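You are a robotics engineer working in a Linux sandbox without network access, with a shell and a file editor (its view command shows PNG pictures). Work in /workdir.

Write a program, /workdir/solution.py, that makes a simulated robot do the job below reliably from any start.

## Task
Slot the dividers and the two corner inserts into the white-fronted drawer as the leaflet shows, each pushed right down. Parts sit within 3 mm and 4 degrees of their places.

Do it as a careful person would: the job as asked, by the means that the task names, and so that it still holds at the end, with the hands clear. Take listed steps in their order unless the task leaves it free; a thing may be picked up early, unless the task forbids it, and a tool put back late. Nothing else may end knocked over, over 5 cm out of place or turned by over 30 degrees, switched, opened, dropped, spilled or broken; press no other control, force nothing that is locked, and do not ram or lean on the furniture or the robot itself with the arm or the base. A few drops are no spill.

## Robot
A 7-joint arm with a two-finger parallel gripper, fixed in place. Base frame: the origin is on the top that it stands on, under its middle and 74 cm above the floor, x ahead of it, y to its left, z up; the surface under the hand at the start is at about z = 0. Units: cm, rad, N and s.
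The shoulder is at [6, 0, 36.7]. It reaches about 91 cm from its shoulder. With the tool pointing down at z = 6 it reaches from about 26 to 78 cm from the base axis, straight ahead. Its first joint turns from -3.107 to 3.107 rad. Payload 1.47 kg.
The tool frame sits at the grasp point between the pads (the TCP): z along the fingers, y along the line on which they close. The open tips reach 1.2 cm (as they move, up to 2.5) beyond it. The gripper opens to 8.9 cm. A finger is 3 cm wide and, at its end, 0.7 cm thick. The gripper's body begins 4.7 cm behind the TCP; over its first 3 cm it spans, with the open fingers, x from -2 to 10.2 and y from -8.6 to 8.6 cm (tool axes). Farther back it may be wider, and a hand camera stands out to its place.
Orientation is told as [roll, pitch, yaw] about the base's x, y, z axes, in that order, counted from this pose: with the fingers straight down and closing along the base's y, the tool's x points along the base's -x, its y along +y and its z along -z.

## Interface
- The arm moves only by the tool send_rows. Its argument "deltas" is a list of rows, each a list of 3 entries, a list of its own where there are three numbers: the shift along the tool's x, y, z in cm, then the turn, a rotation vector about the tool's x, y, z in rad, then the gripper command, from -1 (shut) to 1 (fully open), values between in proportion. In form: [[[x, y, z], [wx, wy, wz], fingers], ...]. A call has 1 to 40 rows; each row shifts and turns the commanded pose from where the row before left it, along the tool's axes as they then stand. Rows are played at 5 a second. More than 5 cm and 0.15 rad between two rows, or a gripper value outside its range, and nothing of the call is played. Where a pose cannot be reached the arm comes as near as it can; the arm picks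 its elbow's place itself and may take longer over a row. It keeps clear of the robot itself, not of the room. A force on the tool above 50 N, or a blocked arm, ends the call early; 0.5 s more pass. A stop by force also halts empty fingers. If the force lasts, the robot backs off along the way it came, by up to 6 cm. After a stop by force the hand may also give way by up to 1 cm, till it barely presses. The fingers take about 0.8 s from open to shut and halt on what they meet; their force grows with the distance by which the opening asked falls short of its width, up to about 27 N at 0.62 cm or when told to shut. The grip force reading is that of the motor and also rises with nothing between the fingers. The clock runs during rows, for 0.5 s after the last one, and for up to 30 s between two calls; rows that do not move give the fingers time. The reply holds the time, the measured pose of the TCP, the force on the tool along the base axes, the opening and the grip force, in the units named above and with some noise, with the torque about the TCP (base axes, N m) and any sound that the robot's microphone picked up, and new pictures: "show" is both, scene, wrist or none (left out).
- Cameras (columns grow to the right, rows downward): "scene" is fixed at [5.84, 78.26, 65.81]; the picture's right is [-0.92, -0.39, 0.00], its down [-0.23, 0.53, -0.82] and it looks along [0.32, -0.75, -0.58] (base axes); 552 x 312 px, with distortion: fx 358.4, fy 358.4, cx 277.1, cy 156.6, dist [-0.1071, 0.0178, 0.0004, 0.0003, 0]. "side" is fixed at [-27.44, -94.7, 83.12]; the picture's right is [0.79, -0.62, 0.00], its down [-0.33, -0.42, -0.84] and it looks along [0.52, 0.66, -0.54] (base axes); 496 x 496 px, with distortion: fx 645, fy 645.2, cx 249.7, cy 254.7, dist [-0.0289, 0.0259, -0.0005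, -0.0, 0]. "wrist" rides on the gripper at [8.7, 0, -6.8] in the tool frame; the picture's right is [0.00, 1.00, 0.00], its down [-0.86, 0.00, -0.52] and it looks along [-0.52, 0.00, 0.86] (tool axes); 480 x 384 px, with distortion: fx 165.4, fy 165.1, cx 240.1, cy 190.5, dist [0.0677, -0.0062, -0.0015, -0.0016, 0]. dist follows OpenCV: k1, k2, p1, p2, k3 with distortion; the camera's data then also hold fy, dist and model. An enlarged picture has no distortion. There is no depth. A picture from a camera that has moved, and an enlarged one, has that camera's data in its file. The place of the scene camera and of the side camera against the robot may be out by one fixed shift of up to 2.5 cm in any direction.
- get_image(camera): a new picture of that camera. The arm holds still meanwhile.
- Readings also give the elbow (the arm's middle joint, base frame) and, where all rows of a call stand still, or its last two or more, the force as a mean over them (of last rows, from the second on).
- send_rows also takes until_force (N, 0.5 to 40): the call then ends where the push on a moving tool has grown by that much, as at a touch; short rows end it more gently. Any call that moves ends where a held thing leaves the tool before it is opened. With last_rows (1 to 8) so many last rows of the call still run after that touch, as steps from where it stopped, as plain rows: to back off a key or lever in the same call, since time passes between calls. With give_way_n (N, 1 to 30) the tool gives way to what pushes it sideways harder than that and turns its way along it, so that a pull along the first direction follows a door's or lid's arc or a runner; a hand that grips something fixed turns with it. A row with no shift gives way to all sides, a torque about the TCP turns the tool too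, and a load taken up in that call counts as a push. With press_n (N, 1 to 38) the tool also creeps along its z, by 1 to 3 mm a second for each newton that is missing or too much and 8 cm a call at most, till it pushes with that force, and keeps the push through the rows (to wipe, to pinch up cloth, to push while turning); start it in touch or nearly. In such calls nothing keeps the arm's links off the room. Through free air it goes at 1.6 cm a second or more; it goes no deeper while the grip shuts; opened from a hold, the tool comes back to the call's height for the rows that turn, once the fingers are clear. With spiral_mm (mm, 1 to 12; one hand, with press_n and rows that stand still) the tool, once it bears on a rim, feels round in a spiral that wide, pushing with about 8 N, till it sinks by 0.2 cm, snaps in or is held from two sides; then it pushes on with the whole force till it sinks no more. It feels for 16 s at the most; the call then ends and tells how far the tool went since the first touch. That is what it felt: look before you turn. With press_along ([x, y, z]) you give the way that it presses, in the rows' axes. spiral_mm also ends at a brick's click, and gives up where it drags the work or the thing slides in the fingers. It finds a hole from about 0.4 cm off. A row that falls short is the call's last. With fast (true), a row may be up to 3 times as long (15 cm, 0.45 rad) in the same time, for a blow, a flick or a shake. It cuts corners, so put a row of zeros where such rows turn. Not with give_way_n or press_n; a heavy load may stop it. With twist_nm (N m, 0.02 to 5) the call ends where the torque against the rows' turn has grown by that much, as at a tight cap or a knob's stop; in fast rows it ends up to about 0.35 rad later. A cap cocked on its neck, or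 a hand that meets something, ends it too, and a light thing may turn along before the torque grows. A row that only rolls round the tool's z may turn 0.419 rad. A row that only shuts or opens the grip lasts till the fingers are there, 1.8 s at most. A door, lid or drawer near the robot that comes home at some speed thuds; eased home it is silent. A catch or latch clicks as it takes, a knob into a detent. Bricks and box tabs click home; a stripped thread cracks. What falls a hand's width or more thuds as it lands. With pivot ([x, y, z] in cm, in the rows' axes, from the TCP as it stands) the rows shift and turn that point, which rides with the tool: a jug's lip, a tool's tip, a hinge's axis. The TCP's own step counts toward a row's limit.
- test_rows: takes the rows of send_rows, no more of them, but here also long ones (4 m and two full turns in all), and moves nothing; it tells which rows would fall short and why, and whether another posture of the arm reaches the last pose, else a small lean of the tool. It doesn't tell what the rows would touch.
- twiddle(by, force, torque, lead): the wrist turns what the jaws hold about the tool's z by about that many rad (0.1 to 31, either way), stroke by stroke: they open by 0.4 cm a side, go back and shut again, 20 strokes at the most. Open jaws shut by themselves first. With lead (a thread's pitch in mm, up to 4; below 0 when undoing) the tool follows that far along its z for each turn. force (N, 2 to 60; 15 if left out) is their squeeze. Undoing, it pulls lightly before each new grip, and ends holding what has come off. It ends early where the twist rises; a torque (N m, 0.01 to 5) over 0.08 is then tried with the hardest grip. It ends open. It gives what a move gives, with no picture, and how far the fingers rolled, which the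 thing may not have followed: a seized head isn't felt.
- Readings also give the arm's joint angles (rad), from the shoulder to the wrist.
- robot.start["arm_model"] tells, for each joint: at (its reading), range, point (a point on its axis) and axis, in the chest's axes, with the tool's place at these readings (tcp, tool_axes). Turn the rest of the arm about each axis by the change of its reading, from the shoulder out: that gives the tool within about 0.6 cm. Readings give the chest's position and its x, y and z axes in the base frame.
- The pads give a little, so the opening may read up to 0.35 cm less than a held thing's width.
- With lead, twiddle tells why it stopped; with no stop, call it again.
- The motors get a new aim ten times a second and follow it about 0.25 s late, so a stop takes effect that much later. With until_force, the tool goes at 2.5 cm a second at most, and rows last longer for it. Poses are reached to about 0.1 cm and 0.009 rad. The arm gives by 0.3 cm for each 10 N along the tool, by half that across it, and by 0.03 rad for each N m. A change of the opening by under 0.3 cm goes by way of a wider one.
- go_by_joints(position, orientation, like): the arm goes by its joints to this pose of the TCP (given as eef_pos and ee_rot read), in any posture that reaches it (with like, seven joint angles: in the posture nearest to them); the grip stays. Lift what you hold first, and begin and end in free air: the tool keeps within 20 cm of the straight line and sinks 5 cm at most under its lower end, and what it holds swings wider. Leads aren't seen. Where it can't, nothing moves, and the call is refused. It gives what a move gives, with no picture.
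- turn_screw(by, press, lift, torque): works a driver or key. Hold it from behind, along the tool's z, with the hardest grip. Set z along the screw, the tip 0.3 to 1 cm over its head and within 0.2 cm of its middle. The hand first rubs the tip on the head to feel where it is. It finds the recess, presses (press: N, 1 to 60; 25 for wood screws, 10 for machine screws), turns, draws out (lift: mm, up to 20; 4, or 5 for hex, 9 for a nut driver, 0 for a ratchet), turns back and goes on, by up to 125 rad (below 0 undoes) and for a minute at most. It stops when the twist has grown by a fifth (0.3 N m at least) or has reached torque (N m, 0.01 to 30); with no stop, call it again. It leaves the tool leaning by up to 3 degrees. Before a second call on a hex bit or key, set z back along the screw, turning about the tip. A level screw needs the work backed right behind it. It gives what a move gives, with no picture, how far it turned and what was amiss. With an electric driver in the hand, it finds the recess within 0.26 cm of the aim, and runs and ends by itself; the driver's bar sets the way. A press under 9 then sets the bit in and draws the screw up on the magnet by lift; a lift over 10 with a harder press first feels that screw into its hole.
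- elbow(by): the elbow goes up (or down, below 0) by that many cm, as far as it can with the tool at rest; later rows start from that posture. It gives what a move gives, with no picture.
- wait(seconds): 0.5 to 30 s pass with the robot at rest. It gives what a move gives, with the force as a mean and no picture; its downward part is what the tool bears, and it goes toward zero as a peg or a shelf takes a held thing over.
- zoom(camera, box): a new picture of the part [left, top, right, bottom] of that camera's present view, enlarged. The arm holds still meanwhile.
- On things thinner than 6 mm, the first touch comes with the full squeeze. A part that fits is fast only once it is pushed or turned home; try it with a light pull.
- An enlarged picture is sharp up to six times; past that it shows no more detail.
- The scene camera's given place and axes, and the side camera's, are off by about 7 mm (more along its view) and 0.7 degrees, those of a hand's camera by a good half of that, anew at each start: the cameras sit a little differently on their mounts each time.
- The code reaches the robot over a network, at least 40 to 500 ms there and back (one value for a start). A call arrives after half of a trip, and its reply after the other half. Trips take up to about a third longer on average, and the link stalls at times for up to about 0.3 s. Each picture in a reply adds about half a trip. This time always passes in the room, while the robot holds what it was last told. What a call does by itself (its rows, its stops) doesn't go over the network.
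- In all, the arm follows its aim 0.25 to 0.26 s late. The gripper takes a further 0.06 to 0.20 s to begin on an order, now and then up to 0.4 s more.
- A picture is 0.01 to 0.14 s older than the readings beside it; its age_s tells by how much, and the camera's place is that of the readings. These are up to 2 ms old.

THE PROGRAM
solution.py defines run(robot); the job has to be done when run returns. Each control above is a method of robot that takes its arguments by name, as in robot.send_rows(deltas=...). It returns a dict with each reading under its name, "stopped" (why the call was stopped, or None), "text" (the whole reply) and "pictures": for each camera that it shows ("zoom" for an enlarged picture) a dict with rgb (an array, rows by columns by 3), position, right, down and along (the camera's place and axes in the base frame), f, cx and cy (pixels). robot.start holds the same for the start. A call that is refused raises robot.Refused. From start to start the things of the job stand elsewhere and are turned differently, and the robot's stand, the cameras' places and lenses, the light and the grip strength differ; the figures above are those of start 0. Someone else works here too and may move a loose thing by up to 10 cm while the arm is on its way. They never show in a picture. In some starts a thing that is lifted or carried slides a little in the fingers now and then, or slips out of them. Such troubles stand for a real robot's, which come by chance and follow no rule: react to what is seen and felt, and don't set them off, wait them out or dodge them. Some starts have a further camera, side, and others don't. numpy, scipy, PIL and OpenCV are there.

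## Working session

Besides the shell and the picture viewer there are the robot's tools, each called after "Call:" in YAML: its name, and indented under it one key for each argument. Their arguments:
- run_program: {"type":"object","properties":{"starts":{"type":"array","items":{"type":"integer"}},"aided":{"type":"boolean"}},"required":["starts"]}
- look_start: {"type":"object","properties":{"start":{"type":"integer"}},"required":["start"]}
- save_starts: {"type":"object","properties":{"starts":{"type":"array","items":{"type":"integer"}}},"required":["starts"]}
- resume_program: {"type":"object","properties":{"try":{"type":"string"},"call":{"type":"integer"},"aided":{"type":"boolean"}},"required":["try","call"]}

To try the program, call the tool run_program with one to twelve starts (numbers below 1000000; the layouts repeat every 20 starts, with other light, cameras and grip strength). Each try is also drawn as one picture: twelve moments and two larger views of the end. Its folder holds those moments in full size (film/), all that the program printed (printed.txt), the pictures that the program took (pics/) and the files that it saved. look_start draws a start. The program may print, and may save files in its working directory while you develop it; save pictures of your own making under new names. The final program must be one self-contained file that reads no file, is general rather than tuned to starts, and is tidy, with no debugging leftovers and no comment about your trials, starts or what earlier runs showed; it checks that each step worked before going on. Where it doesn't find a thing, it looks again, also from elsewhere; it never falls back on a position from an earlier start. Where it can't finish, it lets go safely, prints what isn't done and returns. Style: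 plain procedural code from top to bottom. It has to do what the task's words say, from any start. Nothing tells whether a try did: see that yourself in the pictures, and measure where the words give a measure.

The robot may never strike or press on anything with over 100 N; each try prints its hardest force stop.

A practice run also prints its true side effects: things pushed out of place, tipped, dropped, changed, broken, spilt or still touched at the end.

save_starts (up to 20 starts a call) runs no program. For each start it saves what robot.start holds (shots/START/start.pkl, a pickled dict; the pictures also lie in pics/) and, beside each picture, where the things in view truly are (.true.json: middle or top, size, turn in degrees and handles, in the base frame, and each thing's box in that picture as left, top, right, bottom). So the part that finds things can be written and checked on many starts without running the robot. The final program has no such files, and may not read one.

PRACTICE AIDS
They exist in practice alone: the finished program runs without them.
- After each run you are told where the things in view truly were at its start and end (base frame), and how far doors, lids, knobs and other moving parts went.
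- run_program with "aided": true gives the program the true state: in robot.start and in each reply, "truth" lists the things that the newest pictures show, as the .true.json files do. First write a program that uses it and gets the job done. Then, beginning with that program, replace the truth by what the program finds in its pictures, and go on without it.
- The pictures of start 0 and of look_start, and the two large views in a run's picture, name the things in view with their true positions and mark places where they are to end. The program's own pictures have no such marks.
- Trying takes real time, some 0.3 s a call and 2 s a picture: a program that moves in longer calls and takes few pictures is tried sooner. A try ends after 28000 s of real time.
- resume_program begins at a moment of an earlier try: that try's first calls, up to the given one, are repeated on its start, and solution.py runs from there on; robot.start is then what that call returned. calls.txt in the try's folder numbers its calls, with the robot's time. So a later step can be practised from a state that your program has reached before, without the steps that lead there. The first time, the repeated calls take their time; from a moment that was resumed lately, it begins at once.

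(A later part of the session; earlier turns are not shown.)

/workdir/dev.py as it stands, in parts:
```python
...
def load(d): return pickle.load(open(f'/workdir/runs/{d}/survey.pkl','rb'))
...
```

```bash
cd /workdir && cat src/e_world.py src/f_job.py devlog.py dev.py mk.sh s1.sh
```

```text
# ---------------------------------------------------------------- what is where

SURVEY = [  # places, yaws, pitches and rolls of the hand in the drawer's frame
    ([-2, -40, 19], 0, 0.3, 0), ([5, -26, 18], 0, 0.45, 0), ([0, -10, 17], 0, 0.15, -0.4), ([3, 0, 18], -PI / 2, 0.5, 0),
    ([3, 0, 18], PI / 2, 0.2, 0), ([0, 10, 17], 0, 0.15, 0.4), ([5, 26, 18], 0, 0.45, 0), ([-2, 40, 19], 0, 0.3, 0)]


def known(job, but=None):
    """The drawer and the parts whose places are known, as (pose, shape)."""
    return [(job["drawer"], SHAPES["drawer"])] + [
        (part["pose"], part["shape"]) for part in job["parts"] if part is not but and part["pose"] is not None]


def solids(things):
    return [(T, shape["boxes"]) for T, shape in things]


def racks(job):
    """The rails that the dividers stand between, as bodies."""
    rails = []
    for part in job["parts"]:
        if not part["shape"]["cup"] and part["home"] is not None:
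            a, _, h = part["shape"]["half"]
            rails.append((part["home"], np.array([box([-0.8 * a, 0.4 * s, -h], [0.8 * a, 1.2 * s, 1 - h]) for s in (-1, 1)])))
    return rails


def obstacles(job, but=None):
    """All that the hand must keep off, other than the board and the table, as bodies."""
    tray = np.array([box([-30, 45, -1], [30, 80, 6]), box([-30, 50, -1], [30, 80, 15])])
    leaflet = job["board"] @ pose([17.5, 0, -BOARD_TOP], 0.45 * Y), np.array([box([0, -22, 0], [8, 22, 30])])
    stand = np.eye(4), np.array([box([-20, -18, 0], [12, 18, 11]), box([-5, -8, 0], [13, 8, 45])])
    things = [(T, np.array([box(-CUP / 2, CUP / 2)]) if shape["cup"] else shape["boxes"]) for T, shape in known(job, but)]
    return things + racks(job) + [(job["board"], tray), leaflet, stand]


def ground(job, points):
    """The height of the board, or beside it of the table, under the points."""
    x, y, _ = carry(inv(job["board"]), points).T
    return job["board"][2, 3] - BOARD_TOP * ((np.abs(x + 0.8) > 17.3) | (np.abs(y) > 44.3))


def move_drawer(job, T):
    """Note a new pose of the drawer, which takes the fitted parts along."""
    for part in job["parts"]:
        if part["fitted"]:
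            part["pose"] = T @ inv(job["drawer"]) @ part["pose"]
    job["drawer"] = T


def overview(job, y):
    """Find the drawer in a picture from high above, looking from other places too if need be."""
    for shift in (0, -14, 14, -28):
        view = look(job, hand_pose([38, y + shift, 32], 0, 0.3))
        T, share = search_drawer(view, job["rng"])
        note("overview", T[:3, 3], round(share, 2))
        if share > 0.3:
            return view, pose([T[0, 3], T[1, 3], job["board"][2, 3]], yaw_of(T) * Z)
    raise Stuck("the drawer can't be found")


def survey_views(job):
    return [look(job, job["board"] @ hand_pose(*stop)) for stop in SURVEY]


def survey(job):
    """Look the board over: find the drawer, correct the camera's mount by it, and find the parts."""
    go_by_joints(job, hand_pose([38, 0, 32], 0, 0.3), [0, -0.8, 0, 2.8, 0, 0.9, 0])
    view, job["board"] = overview(job, 0)
    views = [view] + survey_views(job)
    job["drawer"], share = fit_pose(views, SHAPES["drawer"], job["board"], [1, 1, 0.3, 0, 0, 0.05], [],
                                    [12, 8, 5, 3, 2, 1.5], [0.5, 0.5, 0.5, 0.01, 0.01, 0.01])
    if share < 0.5:
        raise Stuck("the drawer doesn't look as it should")
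    job.update(board=job["drawer"], mount=inv(view["given"]) @ view["camera"], maple=maple_colour(view, job["drawer"]))
    note("drawer", job["drawer"][:3, 3], np.degrees(yaw_of(job["drawer"])), round(share, 2))
    for part in job["parts"]:
        T, score = search_part(job, views, part["shape"], known(job), True)
        T, share = refine(job, views, part, T)
        note("found", part["kind"], round(score, 2), round(share, 2), terr(job, part, T))
        if score > 0.35 and share > 0.45:
            part["pose"] = part["home"] = T


def refine(job, views, part, T):
    """Fit a part to the views from the pose T: standing on the board if that does about as well as any pose.

    Gives the pose and the share of the part's edges that were found.
    """
    shape, bodies = part["shape"], solids(known(job, part)) + racks(job)
    free, share = fit_pose(views, shape, T, [0.5, 0.5, 0.5, 0.1, 0.05, 0.05], bodies, [6, 4, 3, 2])
    level = pose([T[0, 3], T[1, 3], job["board"][2, 3] + shape["half"][2]], yaw_of(T) * Z)
    if tilt_of(T) < 0.25 and abs(T[2, 3] - level[2, 3]) < 1.2:
        level, level_share = fit_pose(views, shape, level, [0.5, 0.5, 0, 0, 0, 0.05], bodies, [6, 4, 3, 2])
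        if level_share > share - 0.07:
            return level, level_share
    return free, share


def evidence(job, views, part, T):
    backdrops = [backdrop(view, part["shape"]["colour"], job["maple"], known(job, part)) for view in views]
    return part_score(views, backdrops, part["shape"], T[None], 1)[0]


def views_around(job, spot, count):
    """Pictures of a spot from a few sides."""
    middle = job["board"][1, 3]
    side = 1 if spot[1] < middle else -1
    views = []
    for x, y, pitch in [(-4, 9 * side, 0.3), (-4, -9 * side, 0.3), (-11, -2 * side, 0.4), (2, 2 * side, 0.1)][:count]:
        y = np.clip(spot[1] + y, middle - 50, middle + 42)
        x = np.clip(spot[0] + x, max(35 - 0.3 * abs(y), 24), 44)
        views.append(look(job, hand_pose([x, y, ALOFT + 1.5], 0, pitch)))
    return views


def confirm(job, views, part):
    """Bring the part's pose up to date by the views. Tells whether they show it there."""
    T, share = refine(job, views, part, part["pose"])
    score = evidence(job, views, part, T)
    note("  confirm", len(views), round(score, 2), round(share, 2), terr(job, part, T))
    if score < 0.15 or share < 0.5:
        return False
    part["pose"] = T
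    return True


def locate(job, part):
    """Find a part: where it was last seen, else around the hand, else anywhere. Gives the pictures of it."""
    if part["pose"] is not None:
        standing = tilt_of(part["pose"]) < 0.001
        views = views_around(job, part["pose"][:3, 3], 1 if standing else 4)
        if confirm(job, views, part):
            return views
    for wide in (False, True):
        views = survey_views(job) if wide else views_around(job, job["aim"][:3, 3], 4)
        part["pose"], score = max((search_part(job, views, part["shape"], known(job, part), upright)
                                   for upright in (True, False)), key=lambda found: found[1])
        note("  search", wide, round(score, 2), terr(job, part, part["pose"]))
        views = views_around(job, part["pose"][:3, 3], 4)
        if confirm(job, views, part):
            return views
    part["pose"] = None
    raise Stuck(f"the {part['kind']} part can't be found")


def check_drawer(job, view, held):
    """Bring the drawer's pose up to date by a picture from just above it. Tells whether it was about where expected."""
    T, share = fit_pose([view], SHAPES["drawer"], job["drawer"], [0.5, 0.5, 0, 0, 0, 0.03],
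                        solids(known(job)[1:] + held), [6, 3, 2, 1.5])
    note("  drawer", (T - job["drawer"])[:2, 3], np.degrees(yaw_of(T)).round(2), round(share, 2))
    if share > 0.4:
        move_drawer(job, T)
    return share > 0.4


# ---------------------------------------------------------------- taking and placing

def usual_grasps(part):
    """The tool's poses in a part's frame from which the part can go straight into the drawer."""
    shape = part["shape"]
    place = [0, 0, shape["half"][2] - 0.3] if shape["cup"] else [HANDLES[part["kind"]], 0, shape["half"][2] - 0.7]
    return [hand_pose(place, yaw) for yaw in (0, PI)]


def hand_is_free(job, tools, opening, bodies, margin=0.2):
    points = carry(np.array(tools), hand_points(opening)).reshape(-1, 3)
    return not inside_bodies(points, bodies, margin).any()


def hand_points(opening):
    boxes = hand_boxes(opening)
    return np.vstack([surface(boxes[:3], 1.2), surface(boxes[3:], 0.7)])


def surface(boxes, step):
    points = []
    for lo, hi in boxes:
        grid = np.stack(np.meshgrid(*[np.linspace(a, b, 2 + int((b - a) / step)) for a, b in zip(lo, hi)]), -1).reshape(-1, 3)
        points.append(grid[((grid == lo) | (grid == hi)).any(1)])
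    return np.vstack(points)


def seats_of(job, part):
    """The poses that a part may have in the drawer."""
    x, y, yaw = part["seat"]
    turns = [0] if part["kind"] in ("medium", "short") else [0, PI]
    return [job["drawer"] @ pose([x, y, FLOOR + part["shape"]["half"][2]], (yaw + turn) * Z) for turn in turns]


def holding(job, width):
    return width - 0.35 < job["reply"]["opening"] < width + 0.3


def backed(T, distance):
    return T @ pose(-distance * Z)


def carry_plans(start, end, height):
    """Plans that lift the tool from start to the height, take it across and lower it to the end."""
    over = [raised(T, height - T[2, 3]) for T in (start, end)]
    return [[start, over[0], *way, end] for way in ways(*over)]


def fit_from_grasp(job, part, views):
    shape = part["shape"]
    width = CUP[1] if shape["cup"] else THICK
    opening = width + (1.8 if shape["cup"] else 1.2)
    bodies = obstacles(job, part)
    options = []
    for margin, G in [(margin, G) for margin in (0.1, -0.2) for G in sorted(usual_grasps(part), key=lambda G: abs(yaw_of(part["pose"] @ G)))]:
        tool = part["pose"] @ G
        if not hand_is_free(job, [backed(tool, d) for d in (0, 2, 4, 7)], opening, bodies, margin) or tilt_of(part["pose"]) > 0.5:
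            continue
        ends = sorted((seat @ G for seat in seats_of(job, part)), key=lambda end: abs(yaw_of(end) - 0.1))
        if shape["cup"]:
            ends = [end for end in ends if end[:2, 0] @ (job["drawer"] - end)[:2, 3] > 0]
        plans = carry_plans(tool, ends[0], ends[0][2, 3] + MOUTH + 2.2)
        hover = aloft(backed(tool, 5))
        rise(job)
        options.append((plan_route(job, hover, plans)[2], plans, hover, G))
        if options[-1][0] < 0.5:
            break
    if not options:
        raise Stuck("no grasp")
    cost, plans, hover, G = min(options, key=lambda option: option[0])
    plan = travel(job, hover, OPEN if shape["cup"] else opening, plans)
    note("  hover", round(cost, 2), np.degrees(yaw_of(hover)).round(), np.degrees(yaw_of(plan[-1])).round(), job["reply"]["time"])
    before = part["pose"]
    if not confirm(job, views + [picture(job)], part) or np.linalg.norm((part["pose"] - before)[:3, 3]) > 1:
        return
    tool = part["pose"] @ G
    job["grip"] = grip_for(opening)
    move(job, [backed(tool, 4.5)], 2, rest=1)
    if not feel(job, tool, 4, 0.5):
        note("  BLOCKED")
        move(job, [backed(tool, 4.5)], 2, rest=0)
        return
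    miss = inv(tool) @ tool_of(job["reply"])
    held = inv(G @ pose(miss[:3, 3] * [1, 0, 1]))
    set_grip(job, 0)
    if not holding(job, width):
        note("  EMPTY", job["reply"]["opening"])
        set_grip(job, opening)
        move(job, [backed(tool, 4.5)], 2, rest=0)
        return
    part["pose"] = None
    seat = inv(job["drawer"]) @ plan[-1] @ held
    seat = min((inv(job["drawer"]) @ T for T in seats_of(job, part)), key=lambda T: np.abs(T - seat).sum())
    if not (move(job, [backed(job["aim"], 1.5)], 1.5, rest=0) and move(job, plan[1:-1], 3.0, rest=3) and holding(job, width)):
        note("  LOST", job["reply"]["opening"], job["reply"]["eef_pos"], job["reply"]["time"])
        return
    view = picture(job)
    if not check_drawer(job, view, [(view["tool"] @ held, shape)]):
        note("  DRAWER MOVED")
    note("  in hand", terr(job, part, view["tool"] @ held))
    slack = [0.3, 0, 0.3, 0, 0.05, 0]
    T, share = fit_pose([view], shape, view["tool"] @ held, slack, [], [10, 6, 3, 2])
    note("  in hand fit", terr(job, part, T), round(share, 2))
    if shape["cup"] and share > 0.4:
        held = inv(view["tool"]) @ T
    goal = job["drawer"] @ seat @ inv(held)
    lower_in(job, part, goal, width)
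    set_grip(job, width + (0.8 if shape["cup"] else 1.2))
    move(job, [raised(job["aim"], 3 if shape["cup"] else 4.5)], 2.5, rest=0)
    part["pose"] = job["drawer"] @ seat
    part["fitted"] = press_home(job, part, yaw_of(goal))


MOUTH = RIM - FLOOR


def lower_in(job, part, goal, width):
    """Feed the held part into the drawer. goal is the tool's pose with the part right down."""
    depth = 2.9 if part["shape"]["cup"] else 0.0
    for shift in (0, 0.25, -0.25, 0.5, -0.5):
        aim = goal @ pose(shift * X)
        creep(job, raised(aim, MOUTH + 0.4), 2)
        for force in (2.5, 5):
            free = feel(job, raised(aim, MOUTH - 1.8), force, 0.2)
            note("  entry", shift, force, free, round(MOUTH - height_over(job, goal), 2), job["reply"]["wrist_torque"])
            if free:
                break
        if height_over(job, goal) < MOUTH - 1.4:
            break
        move(job, [raised(aim, MOUTH + 0.8)], 1)
    else:
        return False
    for force in (4, 8):
        free = feel(job, raised(goal @ pose(0.5 * shift * X), depth or -0.6), force, 0.4)
        note("  down", force, free, round(height_over(job, goal), 2))
        if free or height_over(job, goal) < depth + 0.2:
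            break
    return True


def press_home(job, part, yaw):
    """Push a part in the drawer right down with the fingertips. Tells whether it then is as low as it should be."""
    shape, T = part["shape"], part["pose"]
    opening = 4.0 if shape["cup"] else 0.0
    top = hand_pose(carry(T, [HANDLES.get(part["kind"], 0), 0, shape["half"][2] + tip_reach(opening)]), yaw)
    set_grip(job, opening)
    move(job, [raised(top, height_over(job, top))], 1, rest=0)
    for _ in range(2):
        feel(job, raised(top, -0.6), 8, 0.4)
        height = height_over(job, top)
        if height < 0.2:
            break
    move(job, [raised(job["aim"], 5)], 2.5, rest=0)
    note("  pressed", round(height, 2), job["reply"]["time"])
    return -0.35 < height < 0.2


def fit_part(job, kind, seat):
    loose = [part for part in job["parts"] if part["kind"] == kind and not part["fitted"] and "skip" not in part]
    part = min(loose, key=lambda part: np.inf if part["pose"] is None else abs((part["pose"] - job["drawer"])[1, 3]))
    part["seat"] = seat
    job["part"] = part
    for _ in range(5):
        note(kind, job["reply"]["time"])
        views = locate(job, part)
        fit_from_grasp(job, part, views)
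        if part["fitted"]:
            return
    raise Stuck(f"the {kind} part won't go in")


class Stuck(Exception):
    """The job can't go on."""


def run(robot):
    job = dict(robot=robot, reply=robot.start, aim=tool_of(robot.start), grip=1.0, arm=arm_model(robot.start),
               mount=np.eye(4), board=pose([34, -8, BOARD_TOP]), rng=np.random.default_rng(0), shunned=[],
               parts=[dict(kind=kind, shape=SHAPES[kind], pose=None, home=None, fitted=False) for kind, *_ in LEAFLET])
    survey(job)
    for kind, *seat in LEAFLET:
        try:
            fit_part(job, kind, seat)
        except Stuck as reason:
            note("STUCK", reason)
            print(reason)
            job["part"]["skip"] = True
    for y in (-8, 8):
        look(job, job["drawer"] @ hand_pose([0, y, 18], 0, 0.4))
    verdict(job)


# ---- development only
import pickle as _pk, traceback as _tb
LOG=[];_F=[];_S=[]
DROPS=0.0
KIND={'lengthwise divider':'lengthwise','long cross divider':'long','medium cross divider':'medium','short cross divider':'short','corner insert':'cup'}
def note(*a):
    if not _F: _F.append(open('log.txt','w'))
    np.set_printoptions(precision=2,suppress=True,linewidth=200)
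    print(*a,file=_F[0],flush=True);LOG.append(dict(call='note',text=' '.join(str(x) for x in a)))
def _things():
    t=_S[0].truth or [];return t['things'] if isinstance(t,dict) else t
def terr(job,part,T):
    k='cup' if part['shape']['cup'] else part['kind']
    e=Rotation.from_matrix(T[:3,:3]).as_euler('ZYX',degrees=True).round()
    s='at %s ypr %s'%(T[:3,3].round(1),e.astype(int))
    c=[x for x in _things() if KIND.get(x['name'])==k]
    if not c: return s
    x=min(c,key=lambda x:np.linalg.norm(np.array(x['centre'])-T[:3,3]))
    return s+' err %s true yaw %g tilt %g'%((T[:3,3]-x['centre']).round(2),x['yaw'],x['tilt'])
def verdict(job):
    bad=[]
    th=_things()
    if not th or 'drawer' not in job: return
    for kind,x,y,yaw in LEAFLET:
        k='cup' if kind in('teal','white') else kind
        T=job['drawer']@pose([x,y,FLOOR+SHAPES[kind]['half'][2]],yaw*Z)
        c=[t for t in th if KIND.get(t['name'])==k]
        t=min(c,key=lambda t:np.linalg.norm(np.array(t['centre'])-T[:3,3])) if c else None
        if t is None or np.linalg.norm(np.array(t['centre'])-T[:3,3])>0.3 or t['tilt']>3: bad.append((kind,None if t is None else ((np.array(t['centre'])-T[:3,3]).round(2),t['tilt'])))
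    note('VERDICT',bad or 'ok',job['reply']['time'])
class Spy:
    def __init__(s,robot):
        s.r=robot;s.start=robot.start;s.Refused=robot.Refused;s.last=robot.start;s.truth=robot.start.get('truth');_S.append(s)
        s.rng=np.random.default_rng(int(np.asarray(list(robot.start['pictures'].values())[0]['rgb']).sum()))
    def __getattr__(s,name):
        def call(**kw):
            r=None
            if name=='send_rows' and DROPS: r=s.drop(kw)
            if r is None: r=getattr(s.r,name)(**kw)
            if 'eef_pos' in r: s.last=r
            if r.get('truth'): s.truth=r['truth']
            q={k:v for k,v in r.items() if k not in('pictures','text','truth')};q['call']=name;q['args']={k:v for k,v in kw.items() if k!='deltas'}
            if r.get('pictures'):
                q={**{k:v for k,v in s.last.items() if k not in('pictures','text','truth')},**q};q['truth']=r.get('truth')
                q['pictures']={k:dict(p,rgb=cv2.imencode('.png',p['rgb'])[1]) for k,p in r['pictures'].items()}
            LOG.append(q)
            short=[r[k] for k in r if k.startswith('out of reach')];heard=[l for l in r['text'].split('\n') if 'heard' in l]
            if 'eef_pos' in r and (short or heard or (r['stopped'] and "row's line" not in r['stopped'])):
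                note('     !',name,r['time'],r['eef_pos'],'F',r['force'],'op',r['opening'],(r['stopped'] or '')[:70],short,heard)
            return r
        return call
    def drop(s,kw):
        rows=kw['deltas']
        if 'until_force' in kw or len(rows)<9 or any(x[2]!=-1 for x in rows) or not 0.3<s.last['opening']<7: return None
        s.n=getattr(s,'n',0)+1
        if s.rng.random()>DROPS or getattr(s,'cool',0)>s.n: return None
        s.cool=s.n+4
        k=int(s.rng.integers(0,len(rows)-5));g=min(1,(s.last['opening']+0.9)/4.43-1)
        note('     DROP at row',k,'of',len(rows))
        r=s.r.send_rows(deltas=rows[:k]+[[a,b,g] for a,b,_ in rows[k:k+3]]+[[[0,0,0],[0,0,0],g]]*3+[[[0,0,0],[0,0,0],-1]]*5)
        return dict(r,stopped='the held thing left the tool; the commanded pose is now the measured one')
_run=run
def run(robot):
    try: _run(Spy(robot))
    except Exception: note(_tb.format_exc());print('CRASH')
    finally: _pk.dump(LOG,open('log.pkl','wb'))
import numpy as np,pickle,cv2,glob,os,time,sys
for f in sorted(glob.glob('/workdir/src/[a-z]_*.py')): exec(compile(open(f).read(),f,'exec'))
from mont import mont
np.set_printoptions(precision=3,suppress=True,linewidth=190)
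def rgb_of(v): return v['image'].astype(np.uint8)
def canvas(v,scale=2): return cv2.resize(np.ascontiguousarray(rgb_of(v)[:,:,::-1]),None,fx=scale,fy=scale,interpolation=cv2.INTER_CUBIC)
def dots(im,uv,scale,col,r=12):
    for u in uv:
        if np.abs(u).max()<2000: cv2.circle(im,tuple(np.round(((u+0.5)*scale-0.5)*16).astype(int)),r,col,-1,cv2.LINE_AA,4)
def draw(im,v,shape,T,bodies=[],col=(0,255,0),scale=2):
    P=carry(T,shape['points']);uv,z=project(v,P);ok=(z>1)&in_sight(v,P,bodies+[(T,shape['boxes'])]);dots(im,uv[ok],scale,col)
def draw_boxes(im,v,T,boxes,col=(255,0,255),scale=2):
    for lo,hi in boxes:
        c=np.array([[a,b,d] for a in (lo[0],hi[0]) for b in (lo[1],hi[1]) for d in (lo[2],hi[2])])
        for i in range(8):
            for k in (1,2,4):
                if not i&k:
                    uv,z=project(v,carry(T,np.linspace(c[i],c[i|k],25)));dots(im,uv[z>0.7],scale,col,9)
def things(r):
    t=r.get('truth') or [];return t['things'] if isinstance(t,dict) else t
def load(d): return pickle.load(open(f'/workdir/runs/{d}/survey.pkl','rb'))
def ypr(T): return np.degrees(Rotation.from_matrix(T[:3,:3]).as_euler('ZYX'))
KIND={'lengthwise divider':'lengthwise','long cross divider':'long','medium cross divider':'medium','short cross divider':'short'}
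def true_parts(r,yc):
    out=[]
    for t in things(r):
        if t['name'] in KIND: out.append((KIND[t['name']],pose(t['centre'],np.radians(t['yaw'])*Z),t))
        if t['name']=='corner insert': out.append(('white' if t['centre'][1]>yc else 'teal',pose(t['centre'],np.radians(t['yaw'])*Z),t))
    return out
def load_log(d):
    L=pickle.load(open(f'/workdir/runs/{d}/log.pkl','rb'));out=[]
    for r in L:
        if r.get('pictures') and 'wrist' in r['pictures']:
            p=dict(r['pictures']['wrist']);p['rgb']=cv2.imdecode(p['rgb'],1)
            v=make_view(p,r,np.eye(4));v['r']=r;v['time']=r['time'];out.append(v)
    return L,out
def calib(V,n=9):
    rng=np.random.default_rng(0)
    D,sh=search_drawer(V[0],rng);D=pose([D[0,3],D[1,3],BOARD_TOP],turn_of(D)*Z)
    D,sh=fit_pose(V[:n],SHAPES['drawer'],D,[1,1,.3,0,0,.05],[],[12,8,5,3,2,1.5],[.5,.5,.5,.01,.01,.01])
    M=inv(V[0]['given'])@V[0]['camera']
    for v in V: v['camera']=v['given']@M
    return D,M
def note(*a): print(*a)
def terr(job,part,T): return 'at %s ypr %s'%(T[:3,3].round(1),ypr(T).round().astype(int))
#!/bin/bash
# usage: mk.sh [drop probability]
cd /workdir; cat src/*.py devlog.py | sed "s/^DROPS=0.0/DROPS=${1:-0.0}/" > solution.py; python3 -c "import solution" && wc -l solution.py
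#!/bin/bash
# summary of notable events: s1.sh RUN
for d in runs/$1_start*; do echo "== ${d#runs/}"; grep -E "LOST|EMPTY|BLOCKED|STUCK|MOVED|search|VERDICT|DROP|Error|! (send|go_)" $d/log.txt | sed 's/stopped in row//; s/the commanded pose is now.*\[\] //' | cut -c1-${2:-170} | awk '!s[substr($0,1,12)]++ || s[substr($0,1,12)]<='${3:-3}; done
```

```bash
cd /workdir && ls runs | tail -30 && ls runs/015_start27 runs/015_start27/film && ./s1.sh 015 200 3 | head -120
```

```text
007_start8
007_start9
008_start1
009_start1
010_start1
011_start0
011_start10
011_start14
011_start15
011_start17
011_start18
011_start5
011_start9
012_start0
013_start19
013_start20
014_start19
014_start20
015_start21
015_start22
015_start23
015_start24
015_start25
015_start26
015_start27
015_start28
015_start29
015_start30
015_start31
015_start32
runs/015_start27:
calls.txt
film
film.png
log.pkl
log.txt
pics
printed.txt
solution.py

runs/015_start27/film:
00_0s.png
01_25s.png
02_47s.png
03_118s.png
04_150s.png
05_191s.png
06_236s.png
07_295s.png
08_366s.png
09_517s.png
10_638s.png
11_759s.png
== 015_start21
STUCK the long part won't go in
STUCK the medium part won't go in
STUCK the medium part won't go in
VERDICT [('long', (array([ -6.76, -22.74,  -0.78]), 0)), ('medium', (array([ -7.58, -35.  ,  -0.78]), 0)), ('medium', (array([ -1.55, -20.91,  -0.78]), 0))] 659.2
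== 015_start22
     ! send_rows 293.5 [31.09, -11.7, 14.86] F [-0.2, -0.8, -0.2] op 0.59  ["row 10 (row 10: the arm would meet the robot's body; short by 2.4 cm and 0.105 rad)"] []
  LOST 0.59 [31.09, -11.7, 14.86] 293.5
  search False 0.54 at [33.  -2.6  6.1] ypr [ 0 -6  3] err [ 0.1   0.22 -0.99] true yaw 0 tilt 16
  search True 0.56 at [32.6 -2.7  7.2] ypr [ -1 -15   0] err [-0.3   0.08  0.13] true yaw 0 tilt 16
VERDICT ok 757.7
== 015_start23
VERDICT ok 557.7
== 015_start24
  EMPTY 0.0
  search False 0.95 at [45.8 35.3  4.3] ypr [-128  -86  125] err [ 0.1  -0.    0.31] true yaw -2 tilt 0
STUCK no grasp
VERDICT [('white', (array([  0.1 , -22.89,  -0.03]), 0))] 632.3
== 015_start25
VERDICT ok 731.8
== 015_start26
VERDICT ok 630.8
== 015_start27
     ! send_rows 222.4 [33.96, 9.84, 15.01] F [0.0, 0.2, 0.0] op 0.02  10: the held thing left the tool; the commanded pose is [] []
  LOST 0.02 [33.96, 9.84, 15.01] 222.4
  search False 0.72 at [33.7 21.   4.4] ypr [-180    1   -1] err [ 0.12 -0.01 -0.25] true yaw 0 tilt 0
     ! send_rows 391.9 [31.45, -19.82, 14.93] F [0.1, -0.5, 0.2] op 0.03  12: the held thing left the tool; the commanded pose is [] []
  LOST 0.03 [31.45, -19.82, 14.93] 391.9
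  search False 0.61 at [ 29.2 -25.4   3.4] ypr [-179   -2    7] err [0.79 1.2  0.03] true yaw 4 tilt 31
  search True 0.52 at [ 28.3 -26.2   3.3] ypr [  5   3 -23] err [-0.08  0.36 -0.12] true yaw 4 tilt 31
STUCK no grasp
VERDICT [('medium', (array([ -5.95, -14.05,  -0.  ]), 0))] 758.9
== 015_start28
STUCK the long part won't go in
STUCK the medium part won't go in
  search False 0.12 at [ 40.  -44.   13.3] ypr [-28  57  67] err [ 13.34 -12.82   9.59] true yaw 0 tilt 0
  search True 0.37 at [ 26.9 -31.1   3.7] ypr [ 0  1 -1] err [ 0.18  0.09 -0.02] true yaw 0 tilt 0
  search False 0.38 at [ 44.2 -26.1   3.7] ypr [0 0 0] err [ 0.17 -0.07 -0.03] true yaw 0 tilt 0
STUCK the teal part won't go in
     ! send_rows 903.1 [43.4, 28.27, 16.04] F [1.9, -2.2, 0.9] op 0.0  10: the held thing left the tool; the commanded pose is [] ['heard: thud']
  LOST 0.0 [43.4, 28.27, 16.04] 903.1
  search False 1.18 at [42.6 41.6  4. ] ypr [110   0   0] err [ 0.14 -0.    0.02] true yaw -71 tilt 0
VERDICT [('long', (array([ -6.83, -22.73,  -0.77]), 0)), ('medium', (array([ -6.03, -14.09,   0.03]), 0)), ('teal', (array([-0.18, 22.97, -0.02]), 0))] 997.9
== 015_start29
VERDICT ok 642.1
== 015_start30
STUCK the lengthwise part won't go in
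STUCK the lengthwise part won't go in
VERDICT [('lengthwise', (array([-0.04, 15.04, -0.03]), 0)), ('lengthwise', (array([-0.04,  7.54, -0.03]), 0))] 711.4
== 015_start31
  EMPTY 0.01
  search False 1.05 at [ 35.3 -46.5   4. ] ypr [11 -3 -4] err [ 0.14 -0.08 -0.04] true yaw 11 tilt 0
VERDICT ok 647.4
== 015_start32
STUCK no grasp
VERDICT [('white', (array([ -0.16, -22.71,  -0.04]), 0))] 589.5
```

View /workdir/start0/pics/000_scene.png

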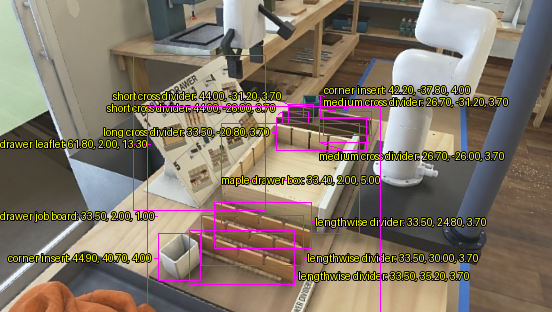

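View /workdir/start0/pics/000_side.png

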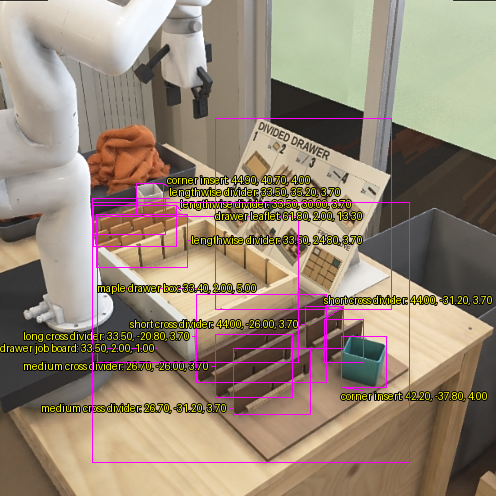

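View /workdir/runs/015_start27/film.png

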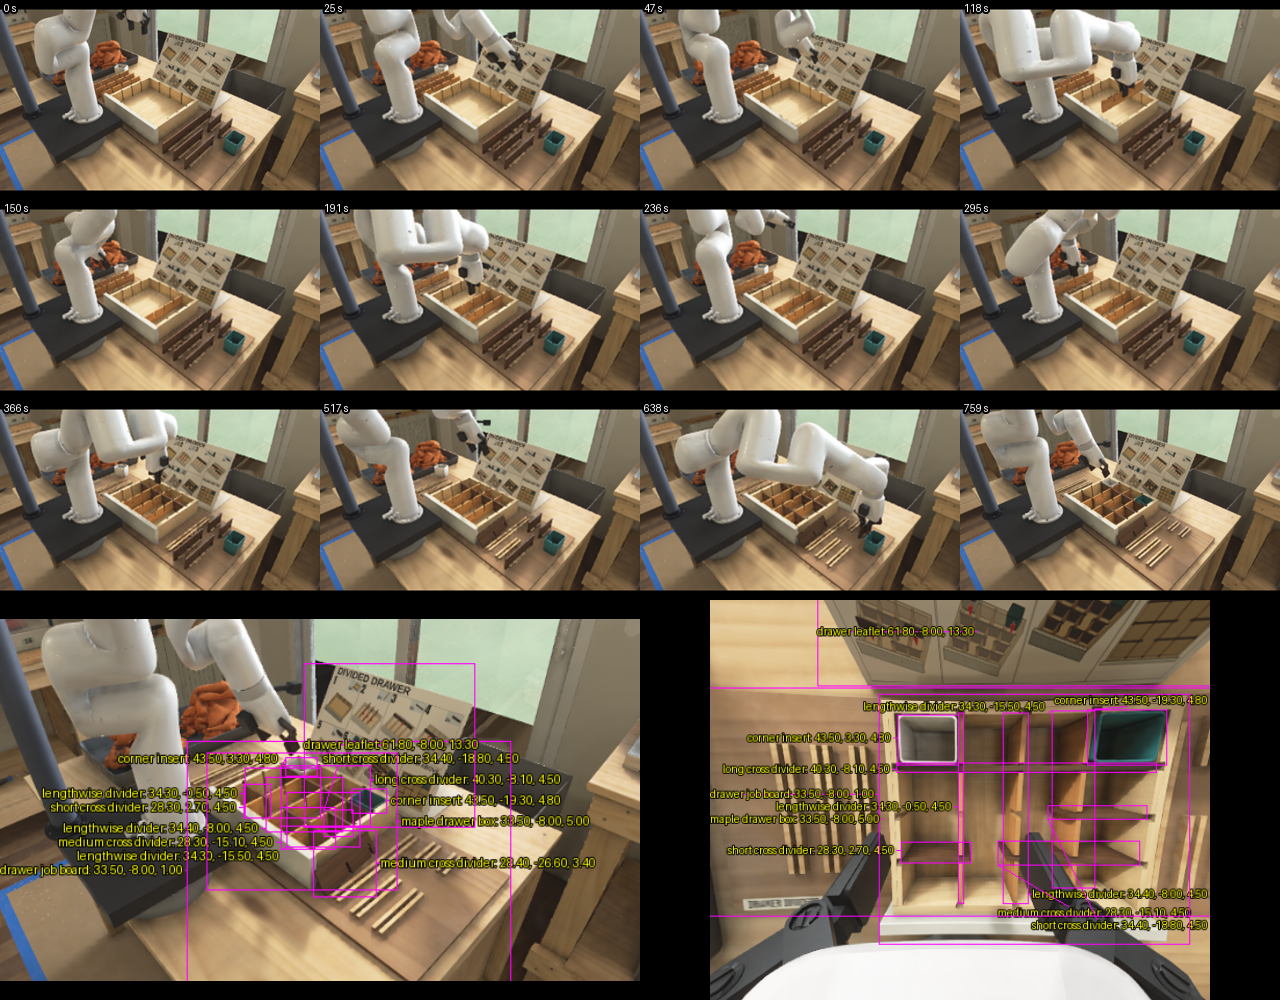

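```bash
cd /workdir && cat runs/015_start27/log.txt | cut -c1-220 | head -150; cat runs/015_start27/printed.txt | head -40
```

```text
overview [34.24 -7.54  0.58] 0.84
     ! refused [ 34.22 -17.54  17.9 ] [-1.56 -1.06  1.51  2.85  1.35  0.68 -1.19] [-1.47 -0.41  1.02  2.65  0.97  0.48 -1.31] it found no way there; nothing moved
     ! refused [34.27  2.46 17.9 ] [-1.3  -0.9   1.17  2.86  1.34  1.32 -1.16] [-1.07 -0.54  0.86  2.78  0.88  1.01 -1.68] it found no way there; nothing moved
drawer [34.31 -8.08  0.95] 0.025345925453606775 0.82
found lengthwise 0.85 0.66 at [33.5 14.7  3.7] ypr [180   0   0] err [ 0.02 -0.08  0.  ] true yaw 0 tilt 0
found lengthwise 0.69 0.74 at [33.5 20.2  3.7] ypr [-180    0   -5] err [0.02 0.16 0.  ] true yaw 0 tilt 0
found lengthwise 0.65 0.71 at [33.5 25.1  3.7] ypr [-180    0    0] err [ 0.02 -0.08  0.  ] true yaw 0 tilt 0
found long 0.63 0.7 at [ 33.5 -30.9   3.7] ypr [0 0 0] err [ 0.01 -0.1   0.  ] true yaw 0 tilt 0
found medium 0.69 0.7 at [ 26.7 -36.1   3.7] ypr [0 0 0] err [ 0.01 -0.08  0.  ] true yaw 0 tilt 0
found medium 0.71 0.75 at [ 26.7 -41.3   3.7] ypr [0 0 0] err [-0.   -0.09  0.  ] true yaw 0 tilt 0
found short 0.83 0.81 at [ 44.  -36.1   3.7] ypr [0 0 0] err [ 0.01 -0.08  0.  ] true yaw 0 tilt 0
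found short 0.73 0.78 at [ 44.  -41.3   3.7] ypr [0 0 0] err [ 0.01 -0.1   0.  ] true yaw 0 tilt 0
found teal 0.96 0.8 at [ 38.5 -48.3   4.1] ypr [1 0 0] err [ 0.03 -0.09  0.05] true yaw 0 tilt 0
found white 0.98 0.82 at [45.3 31.1  4.1] ypr [115   0   0] err [ 0.01 -0.09  0.05] true yaw 115 tilt 0
lengthwise 59.8
  confirm 1 0.47 0.73 at [33.5 14.8  3.7] ypr [180   0   0] err [-0.01 -0.05  0.  ] true yaw 0 tilt 0
  hover 0.13 -0.0 0.0 105.8
  confirm 2 0.52 0.85 at [33.5 14.7  3.7] ypr [180   0   0] err [ 0.01 -0.05  0.  ] true yaw 0 tilt 0
  drawer [ 0. -0.] 0.01 0.9
  in hand at [ 34.3 -15.6  12.8] ypr [180   0   0] err [0.03 0.   0.04] true yaw 0 tilt 0
  in hand fit at [ 33.7 -15.6  12.6] ypr [180  -6   0] err [-0.58  0.01 -0.17] true yaw 0 tilt 0 0.31
  entry 0 2.5 True 1.79 [0.02, 0.01, 0.05]
  down 4 False -0.04
  pressed -0.07 134.6
lengthwise 134.6
  confirm 4 0.75 0.7 at [33.5 19.9  3.7] ypr [180   0   0] err [ 0.03 -0.06  0.  ] true yaw 0 tilt 0
  hover 0.09 -0.0 0.0 163.1
  confirm 5 0.74 0.74 at [33.5 19.9  3.7] ypr [-180    0    0] err [ 0.03 -0.07  0.  ] true yaw 0 tilt 0
  drawer [-0.02 -0.  ] 0.01 0.92
  in hand at [34.4 -8.1 12.9] ypr [-180    0    0] err [0.06 0.02 1.53] true yaw 0 tilt 0
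  in hand fit at [33.3 -8.1 11.4] ypr [-180   -8    0] err [-0.99  0.02  0.03] true yaw 0 tilt 0 0.21
  entry 0 2.5 False 0.8 [0.03, -0.01, -0.08]
  entry 0 5 True 1.78 [0.04, 0.04, -0.04]
  down 4 False 1.49
  down 8 False 1.45
  pressed -0.05 195.1
lengthwise 195.1
  confirm 1 0.48 0.79 at [33.5 25.1  3.7] ypr [-180    0    0] err [-0.   -0.07  0.  ] true yaw 0 tilt 0
  hover 0.12 0.0 0.0 212.0
  confirm 2 0.5 0.87 at [33.5 25.1  3.7] ypr [180   0   0] err [ 0.   -0.06  0.  ] true yaw 0 tilt 0
     ! send_rows 222.4 [33.96, 9.84, 15.01] F [0.0, 0.2, 0.0] op 0.02 stopped in row 10: the held thing left the tool; the commanded pose is [] []
  LOST 0.02 [33.96, 9.84, 15.01] 222.4
lengthwise 222.4
  search False 0.72 at [33.7 21.   4.4] ypr [-180    1   -1] err [ 0.12 -0.01 -0.25] true yaw 0 tilt 0
     ! refused [29.72 29.99 17.5 ] [ 2.71  0.99 -1.57  2.6   1.16  0.79  0.24] [ 2.39  0.25 -1.35  2.68  1.54  0.01 -0.49] it found no way there; nothing moved
  confirm 4 0.75 0.74 at [33.6 20.7  4.7] ypr [180   0   4] err [ 0.01 -0.25  0.03] true yaw 0 tilt 0
  hover 0.1 -0.0 0.0 291.7
  confirm 5 0.79 0.76 at [33.6 20.8  4.7] ypr [180   0   3] err [ 0.01 -0.24  0.03] true yaw 0 tilt 0
  drawer [ 0.01 -0.03] 0.01 0.86
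  in hand at [34.3 -0.6 12.9] ypr [-180    0    0] err [ 0.02 -0.02  0.12] true yaw 0 tilt 0
  in hand fit at [33.5 -0.6 12.5] ypr [-180   -6    0] err [-0.84 -0.02 -0.31] true yaw 0 tilt 0 0.27
  entry 0 2.5 False 0.98 [0.05, -0.01, 0.0]
  entry 0 5 True 1.86 [0.02, 0.02, 0.0]
  down 4 False 2.17
  down 8 False -0.0
  pressed -0.05 323.4
long 323.4
  confirm 1 0.3 0.78 at [ 33.5 -30.9   3.7] ypr [0 0 0] err [ 0.   -0.08  0.  ] true yaw 0 tilt 0
  hover 0.07 0.0 90.0 335.5
  confirm 2 0.35 0.75 at [ 33.5 -30.9   3.7] ypr [0 0 0] err [ 0.03 -0.06  0.  ] true yaw 0 tilt 0
  drawer [0.03 0.08] 0.07 0.82
  in hand at [40.3 -8.1 12.9] ypr [90  0  0] err [-0.02  0.14  0.3 ] true yaw 90 tilt 4
  in hand fit at [ 40.3 -10.2  12. ] ypr [90 -3  0] err [-0.01 -2.04 -0.59] true yaw 90 tilt 4 0.56
  entry 0 2.5 True 1.86 [0.0, -0.01, 0.03]
  down 4 False 2.53
  down 8 False -0.01
  pressed -0.05 366.3
medium 366.3
  confirm 1 0.19 0.77 at [ 26.7 -36.1   3.7] ypr [0 0 0] err [ 0.01 -0.07  0.  ] true yaw 0 tilt 0
  hover 0.18 -0.0 -90.0 381.1
  confirm 2 0.27 0.84 at [ 26.7 -36.1   3.7] ypr [0 0 0] err [ 0.02 -0.07  0.  ] true yaw 0 tilt 0
     ! send_rows 391.9 [31.45, -19.82, 14.93] F [0.1, -0.5, 0.2] op 0.03 stopped in row 12: the held thing left the tool; the commanded pose is [] []
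  LOST 0.03 [31.45, -19.82, 14.93] 391.9
medium 391.9
  search False 0.61 at [ 29.2 -25.4   3.4] ypr [-179   -2    7] err [0.79 1.2  0.03] true yaw 4 tilt 31
  confirm 4 0.43 0.48 at [ 28.4 -24.9   3.5] ypr [-180    0    2] err [0.05 1.75 0.14] true yaw 4 tilt 31
  search True 0.52 at [ 28.3 -26.2   3.3] ypr [  5   3 -23] err [-0.08  0.36 -0.12] true yaw 4 tilt 31
  confirm 4 0.64 0.65 at [ 28.4 -26.5   3.3] ypr [  4   1 -37] err [ 0.03  0.13 -0.07] true yaw 4 tilt 31
STUCK no grasp
medium 531.5
  confirm 1 0.24 0.69 at [ 26.7 -41.3   3.7] ypr [0 0 0] err [-0.02 -0.11  0.  ] true yaw 0 tilt 0
  hover 0.15 0.0 90.0 544.9
  confirm 2 0.3 0.7 at [ 26.7 -41.3   3.7] ypr [0 1 0] err [ 0.01 -0.1   0.05] true yaw 0 tilt 0
  drawer [ 0.03 -0.05] -0.11 0.66
  in hand at [ 28.3 -15.1  12.9] ypr [90  0  0] err [0.02 0.02 0.08] true yaw 90 tilt 1
  in hand fit at [ 28.3 -15.3  12.1] ypr [90 -1  0] err [ 0.02 -0.2  -0.67] true yaw 90 tilt 1 0.39
  entry 0 2.5 True 1.78 [0.03, 0.03, 0.02]
  down 4 False -0.02
  pressed -0.05 575.0
short 575.0
  confirm 1 0.37 0.62 at [ 44.  -36.1   3.7] ypr [0 0 0] err [ 0.02 -0.09  0.  ] true yaw 0 tilt 0
  hover 0.44 0.0 -90.0 588.7
  confirm 2 0.3 0.64 at [ 44.  -36.1   3.7] ypr [0 0 0] err [ 0.02 -0.09  0.  ] true yaw 0 tilt 0
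  drawer [-0.07  0.02] 0.04 0.6
  in hand at [28.4  2.7 12.9] ypr [-90   0   0] err [ 0.06 -0.01  0.07] true yaw -90 tilt 0
  in hand fit at [28.4  3.3 11.1] ypr [-90  -3   0] err [ 0.05  0.59 -1.66] true yaw -90 tilt 0 0.28
  entry 0 2.5 True 1.88 [0.01, -0.06, -0.04]
  down 4 False -0.02
  pressed -0.06 618.8
short 618.8
  confirm 1 0.44 0.73 at [ 44.  -41.3   3.7] ypr [0 0 0] err [ 0.03 -0.08  0.  ] true yaw 0 tilt 0
  hover 0.09 0.0 90.0 632.6
  confirm 2 0.43 0.68 at [ 44.  -41.3   3.7] ypr [0 0 0] err [ 0.03 -0.09  0.  ] true yaw 0 tilt 0
  drawer [0.03 0.01] 0.08 0.61
  in hand at [ 34.3 -18.9  12.9] ypr [90  0  0] err [ 0.02 -0.04  0.01] true yaw 90 tilt 0
  in hand fit at [ 34.3 -19.4  12.7] ypr [90  3  0] err [ 0.01 -0.49 -0.23] true yaw 90 tilt 0 0.55
  entry 0 2.5 True 1.82 [0.01, 0.05, -0.04]
  down 4 False -0.01
  pressed -0.06 662.0
teal 662.0
  confirm 1 0.56 0.75 at [ 38.6 -48.3   4.1] ypr [0 0 0] err [ 0.07 -0.05  0.05] true yaw 0 tilt 0
  hover 0.09 -0.0 90.0 672.9
  confirm 2 0.85 0.81 at [ 38.6 -48.3   4.1] ypr [0 0 0] err [ 0.06 -0.06  0.05] true yaw 0 tilt 0
  drawer [0.   0.02] -0.0 0.83
  in hand at [ 43.5 -19.4  13.3] ypr [90  0  0] err [0.03 0.09 0.05] true yaw 90 tilt 0
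  in hand fit at [ 43.5 -19.4  13.3] ypr [90  0  0] err [0.03 0.1  0.06] true yaw 90 tilt 0 0.58
  entry 0 2.5 True 1.73 [0.04, 0.02, -0.02]
  down 4 True 2.96
  pressed -0.03 702.4
white 702.4
  confirm 1 0.6 0.88 at [45.3 31.1  4.1] ypr [115   0   0] err [ 0.03 -0.08  0.05] true yaw 115 tilt 0
  hover 0.08 -65.0 -90.0 715.0
  confirm 2 0.79 0.92 at [45.3 31.1  4.1] ypr [115   0   0] err [ 0.02 -0.07  0.05] true yaw 115 tilt 0
  drawer [-0.08 -0.06] 0.0 0.71
  in hand at [43.5  3.3 13.2] ypr [90  0  0] err [ 0.01 -0.03  0.31] true yaw 90 tilt 0
  in hand fit at [43.5  3.3 13. ] ypr [90  0  0] err [ 0.01 -0.01  0.05] true yaw 90 tilt 0 0.51
  entry 0 2.5 True 1.75 [-0.04, -0.03, 0.02]
  down 4 True 2.95
  pressed -0.05 743.2
VERDICT [('medium', (array([ -5.95, -14.05,  -0.  ]), 0))] 758.9
no grasp
```

```bash
cd /workdir && grep -l zoom runs/*/calls.txt | head; ls runs/*/pics/*zoom* 2>/dev/null | head -5; f=$(ls runs/*/pics/*zoom*.json 2>/dev/null| head -1); [ -n "$f" ] && cat $f | head -c 1500; echo; python3 - <<'E'
import pickle,numpy as np
s=pickle.load(open('shots/0/start.pkl','rb'))
print(s['arm_model'])
import json
print(json.dumps(json.load(open([f for f in __import__('glob').glob('shots/0/**/*side.true.json',recursive=True)][0])))[:3000])
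E
```

```text
runs/002_start0/calls.txt
runs/003_start0/calls.txt
runs/004_start0/calls.txt
runs/005_start0/calls.txt
runs/007_start0/calls.txt
runs/007_start10/calls.txt
runs/007_start11/calls.txt
runs/007_start12/calls.txt
runs/007_start13/calls.txt
runs/007_start14/calls.txt
runs/002_start0/pics/001_zoom.json
runs/002_start0/pics/001_zoom.png
runs/002_start0/pics/002_zoom.json
runs/002_start0/pics/002_zoom.png
runs/002_start0/pics/007_zoom.json
{"position": [-27.44, -94.7, 83.12], "right": [0.7868, -0.6172, 0.0], "down": [-0.3317, -0.4229, -0.8433], "along": [0.5204, 0.6635, -0.5375], "f": 1596.7, "cx": 110.6, "cy": 358.9, "age_s": 0.087}
{'at': [1.29329, -0.51644, -0.75677, 2.22721, -0.35762, 1.32156, -2.44468], 'range': [[-3.05433, 3.05433], [-2.02458, 2.05949], [-3.05433, 3.05433], [-0.05236, 3.15905], [-3.05433, 3.05433], [-1.65806, 3.10669], [-3.05433, 3.05433]], 'point': [[6.0, 0.0, 0.0], [6.0, 0.0, 0.0], [2.04, -13.91, 25.48], [6.41, -11.71, 27.37], [34.97, 8.68, 25.97], [34.97, 8.68, 25.97], [40.8, 13.57, 16.28]], 'axis': [[0.0, 0.0, 1.0], [-0.9617, 0.274, 0.0], [-0.1353, -0.4749, 0.8696], [-0.5357, 0.7734, 0.339], [0.7429, 0.6225, -0.2462], [-0.6423, 0.7664, -0.0003], [0.0005, 0.0001, -1.0]], 'slides': [False, False, False, False, False, False, False], 'tcp': [40.8, 13.57, 1.3], 'tool_axes': [[-1.0, -0.0006, -0.0005], [-0.0006, 1.0, 0.0001], [0.0005, 0.0001, -1.0]]}
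{"time_s": 0.0, "things": [{"name": "lengthwise divider", "centre": [33.5, 24.8, 3.7], "size": [24.9, 0.6, 5.5], "yaw": 0.0, "tilt": 0, "foot_top_z": [0.9, 6.4], "box": [96, 214, 187, 267]}, {"name": "lengthwise divider", "centre": [33.5, 30.0, 3.7], "size": [24.9, 0.6, 5.5], "yaw": 0.0, "tilt": 0, "foot_top_z": [0.9, 6.4], "box": [93, 205, 176, 246]}, {"name": "lengthwise divider", "centre": [33.5, 35.2, 3.7], "size": [24.9, 0.6, 5.5], "yaw": 0.0, "tilt": 0, "foot_top_z": [0.9, 6.4], "box": [92, 198, 165, 234]}, {"name": "long cross divider", "centre": [33.5, -20.8, 3.7], "size": [30.9, 0.6, 5.5], "yaw": 0.0, "tilt": 0, "foot_top_z": [0.9, 6.4], "box": [196, 294, 326, 382]}, {"name": "medium cross divider", "centre": [26.7, -26.0, 3.7], "size": [16.8, 0.6, 5.5], "yaw": 0.0, "tilt": 0, "foot_top_z": [0.9, 6.4], "box": [215, 334, 292, 397]}, {"name": "medium cross divider", "centre": [26.7, -31.2, 3.7], "size": [16.8, 0.6, 5.5], "yaw": 0.0, "tilt": 0, "foot_top_z": [0.9, 6.4], "box": [233, 348, 310, 414]}, {"name": "short cross divider", "centre": [44.0, -26.0, 3.7], "size": [9.3, 0.6, 5.5], "yaw": 0.0, "tilt": 0, "foot_top_z": [0.9, 6.4], "box": [305, 306, 343, 348]}, {"name": "short cross divider", "centre": [44.0, -31.2, 3.7], "size": [9.3, 0.6, 5.5], "yaw": 0.0, "tilt": 0, "foot_top_z": [0.9, 6.4], "box": [324, 319, 363, 362]}, {"name": "corner insert", "centre": [44.9, 40.7, 4.0], "size": [6.8, 5.4, 6.2], "yaw": -102.0, "tilt": 0, "foot_top_z": [0.9, 7.1], "box": [136, 183, 163, 214]}, {"name": "corner insert", "centre": [42.2, -37.8, 4.0], "size": [6.8, 5.4, 6.2], "yaw": 118.0, "tilt": 0, "foot_top_z": [0.9, 7.1], "box": [341, 336, 386, 387]}, {"name": "maple drawer box", "centre": [33.4, 2.0, 5.0], "size": [35.0, 28.3, 8.2], "yaw": -90.0, "tilt": 0, "foot_top_z": [0.9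, 9.1], "box": [97, 216, 298, 362]}, {"name": "drawer leaflet", "centre": [61.8, 2.0, 13.3], "size": [42.0, 19.3, 26.5], "yaw": -90.0, "tilt": 0, "foot_top_z": [0.0, 26.5], "box": [215, 118, 391, 309]}, {"name": "drawer job board", "centre": [33.5, 2.0, 1.0], "size": [88.0, 34.0, 1.9], "yaw": -90.0, "tilt": 0, "foot_top_z": [0.0, 1.9], "box": [92, 202, 409, 462]}]}
```

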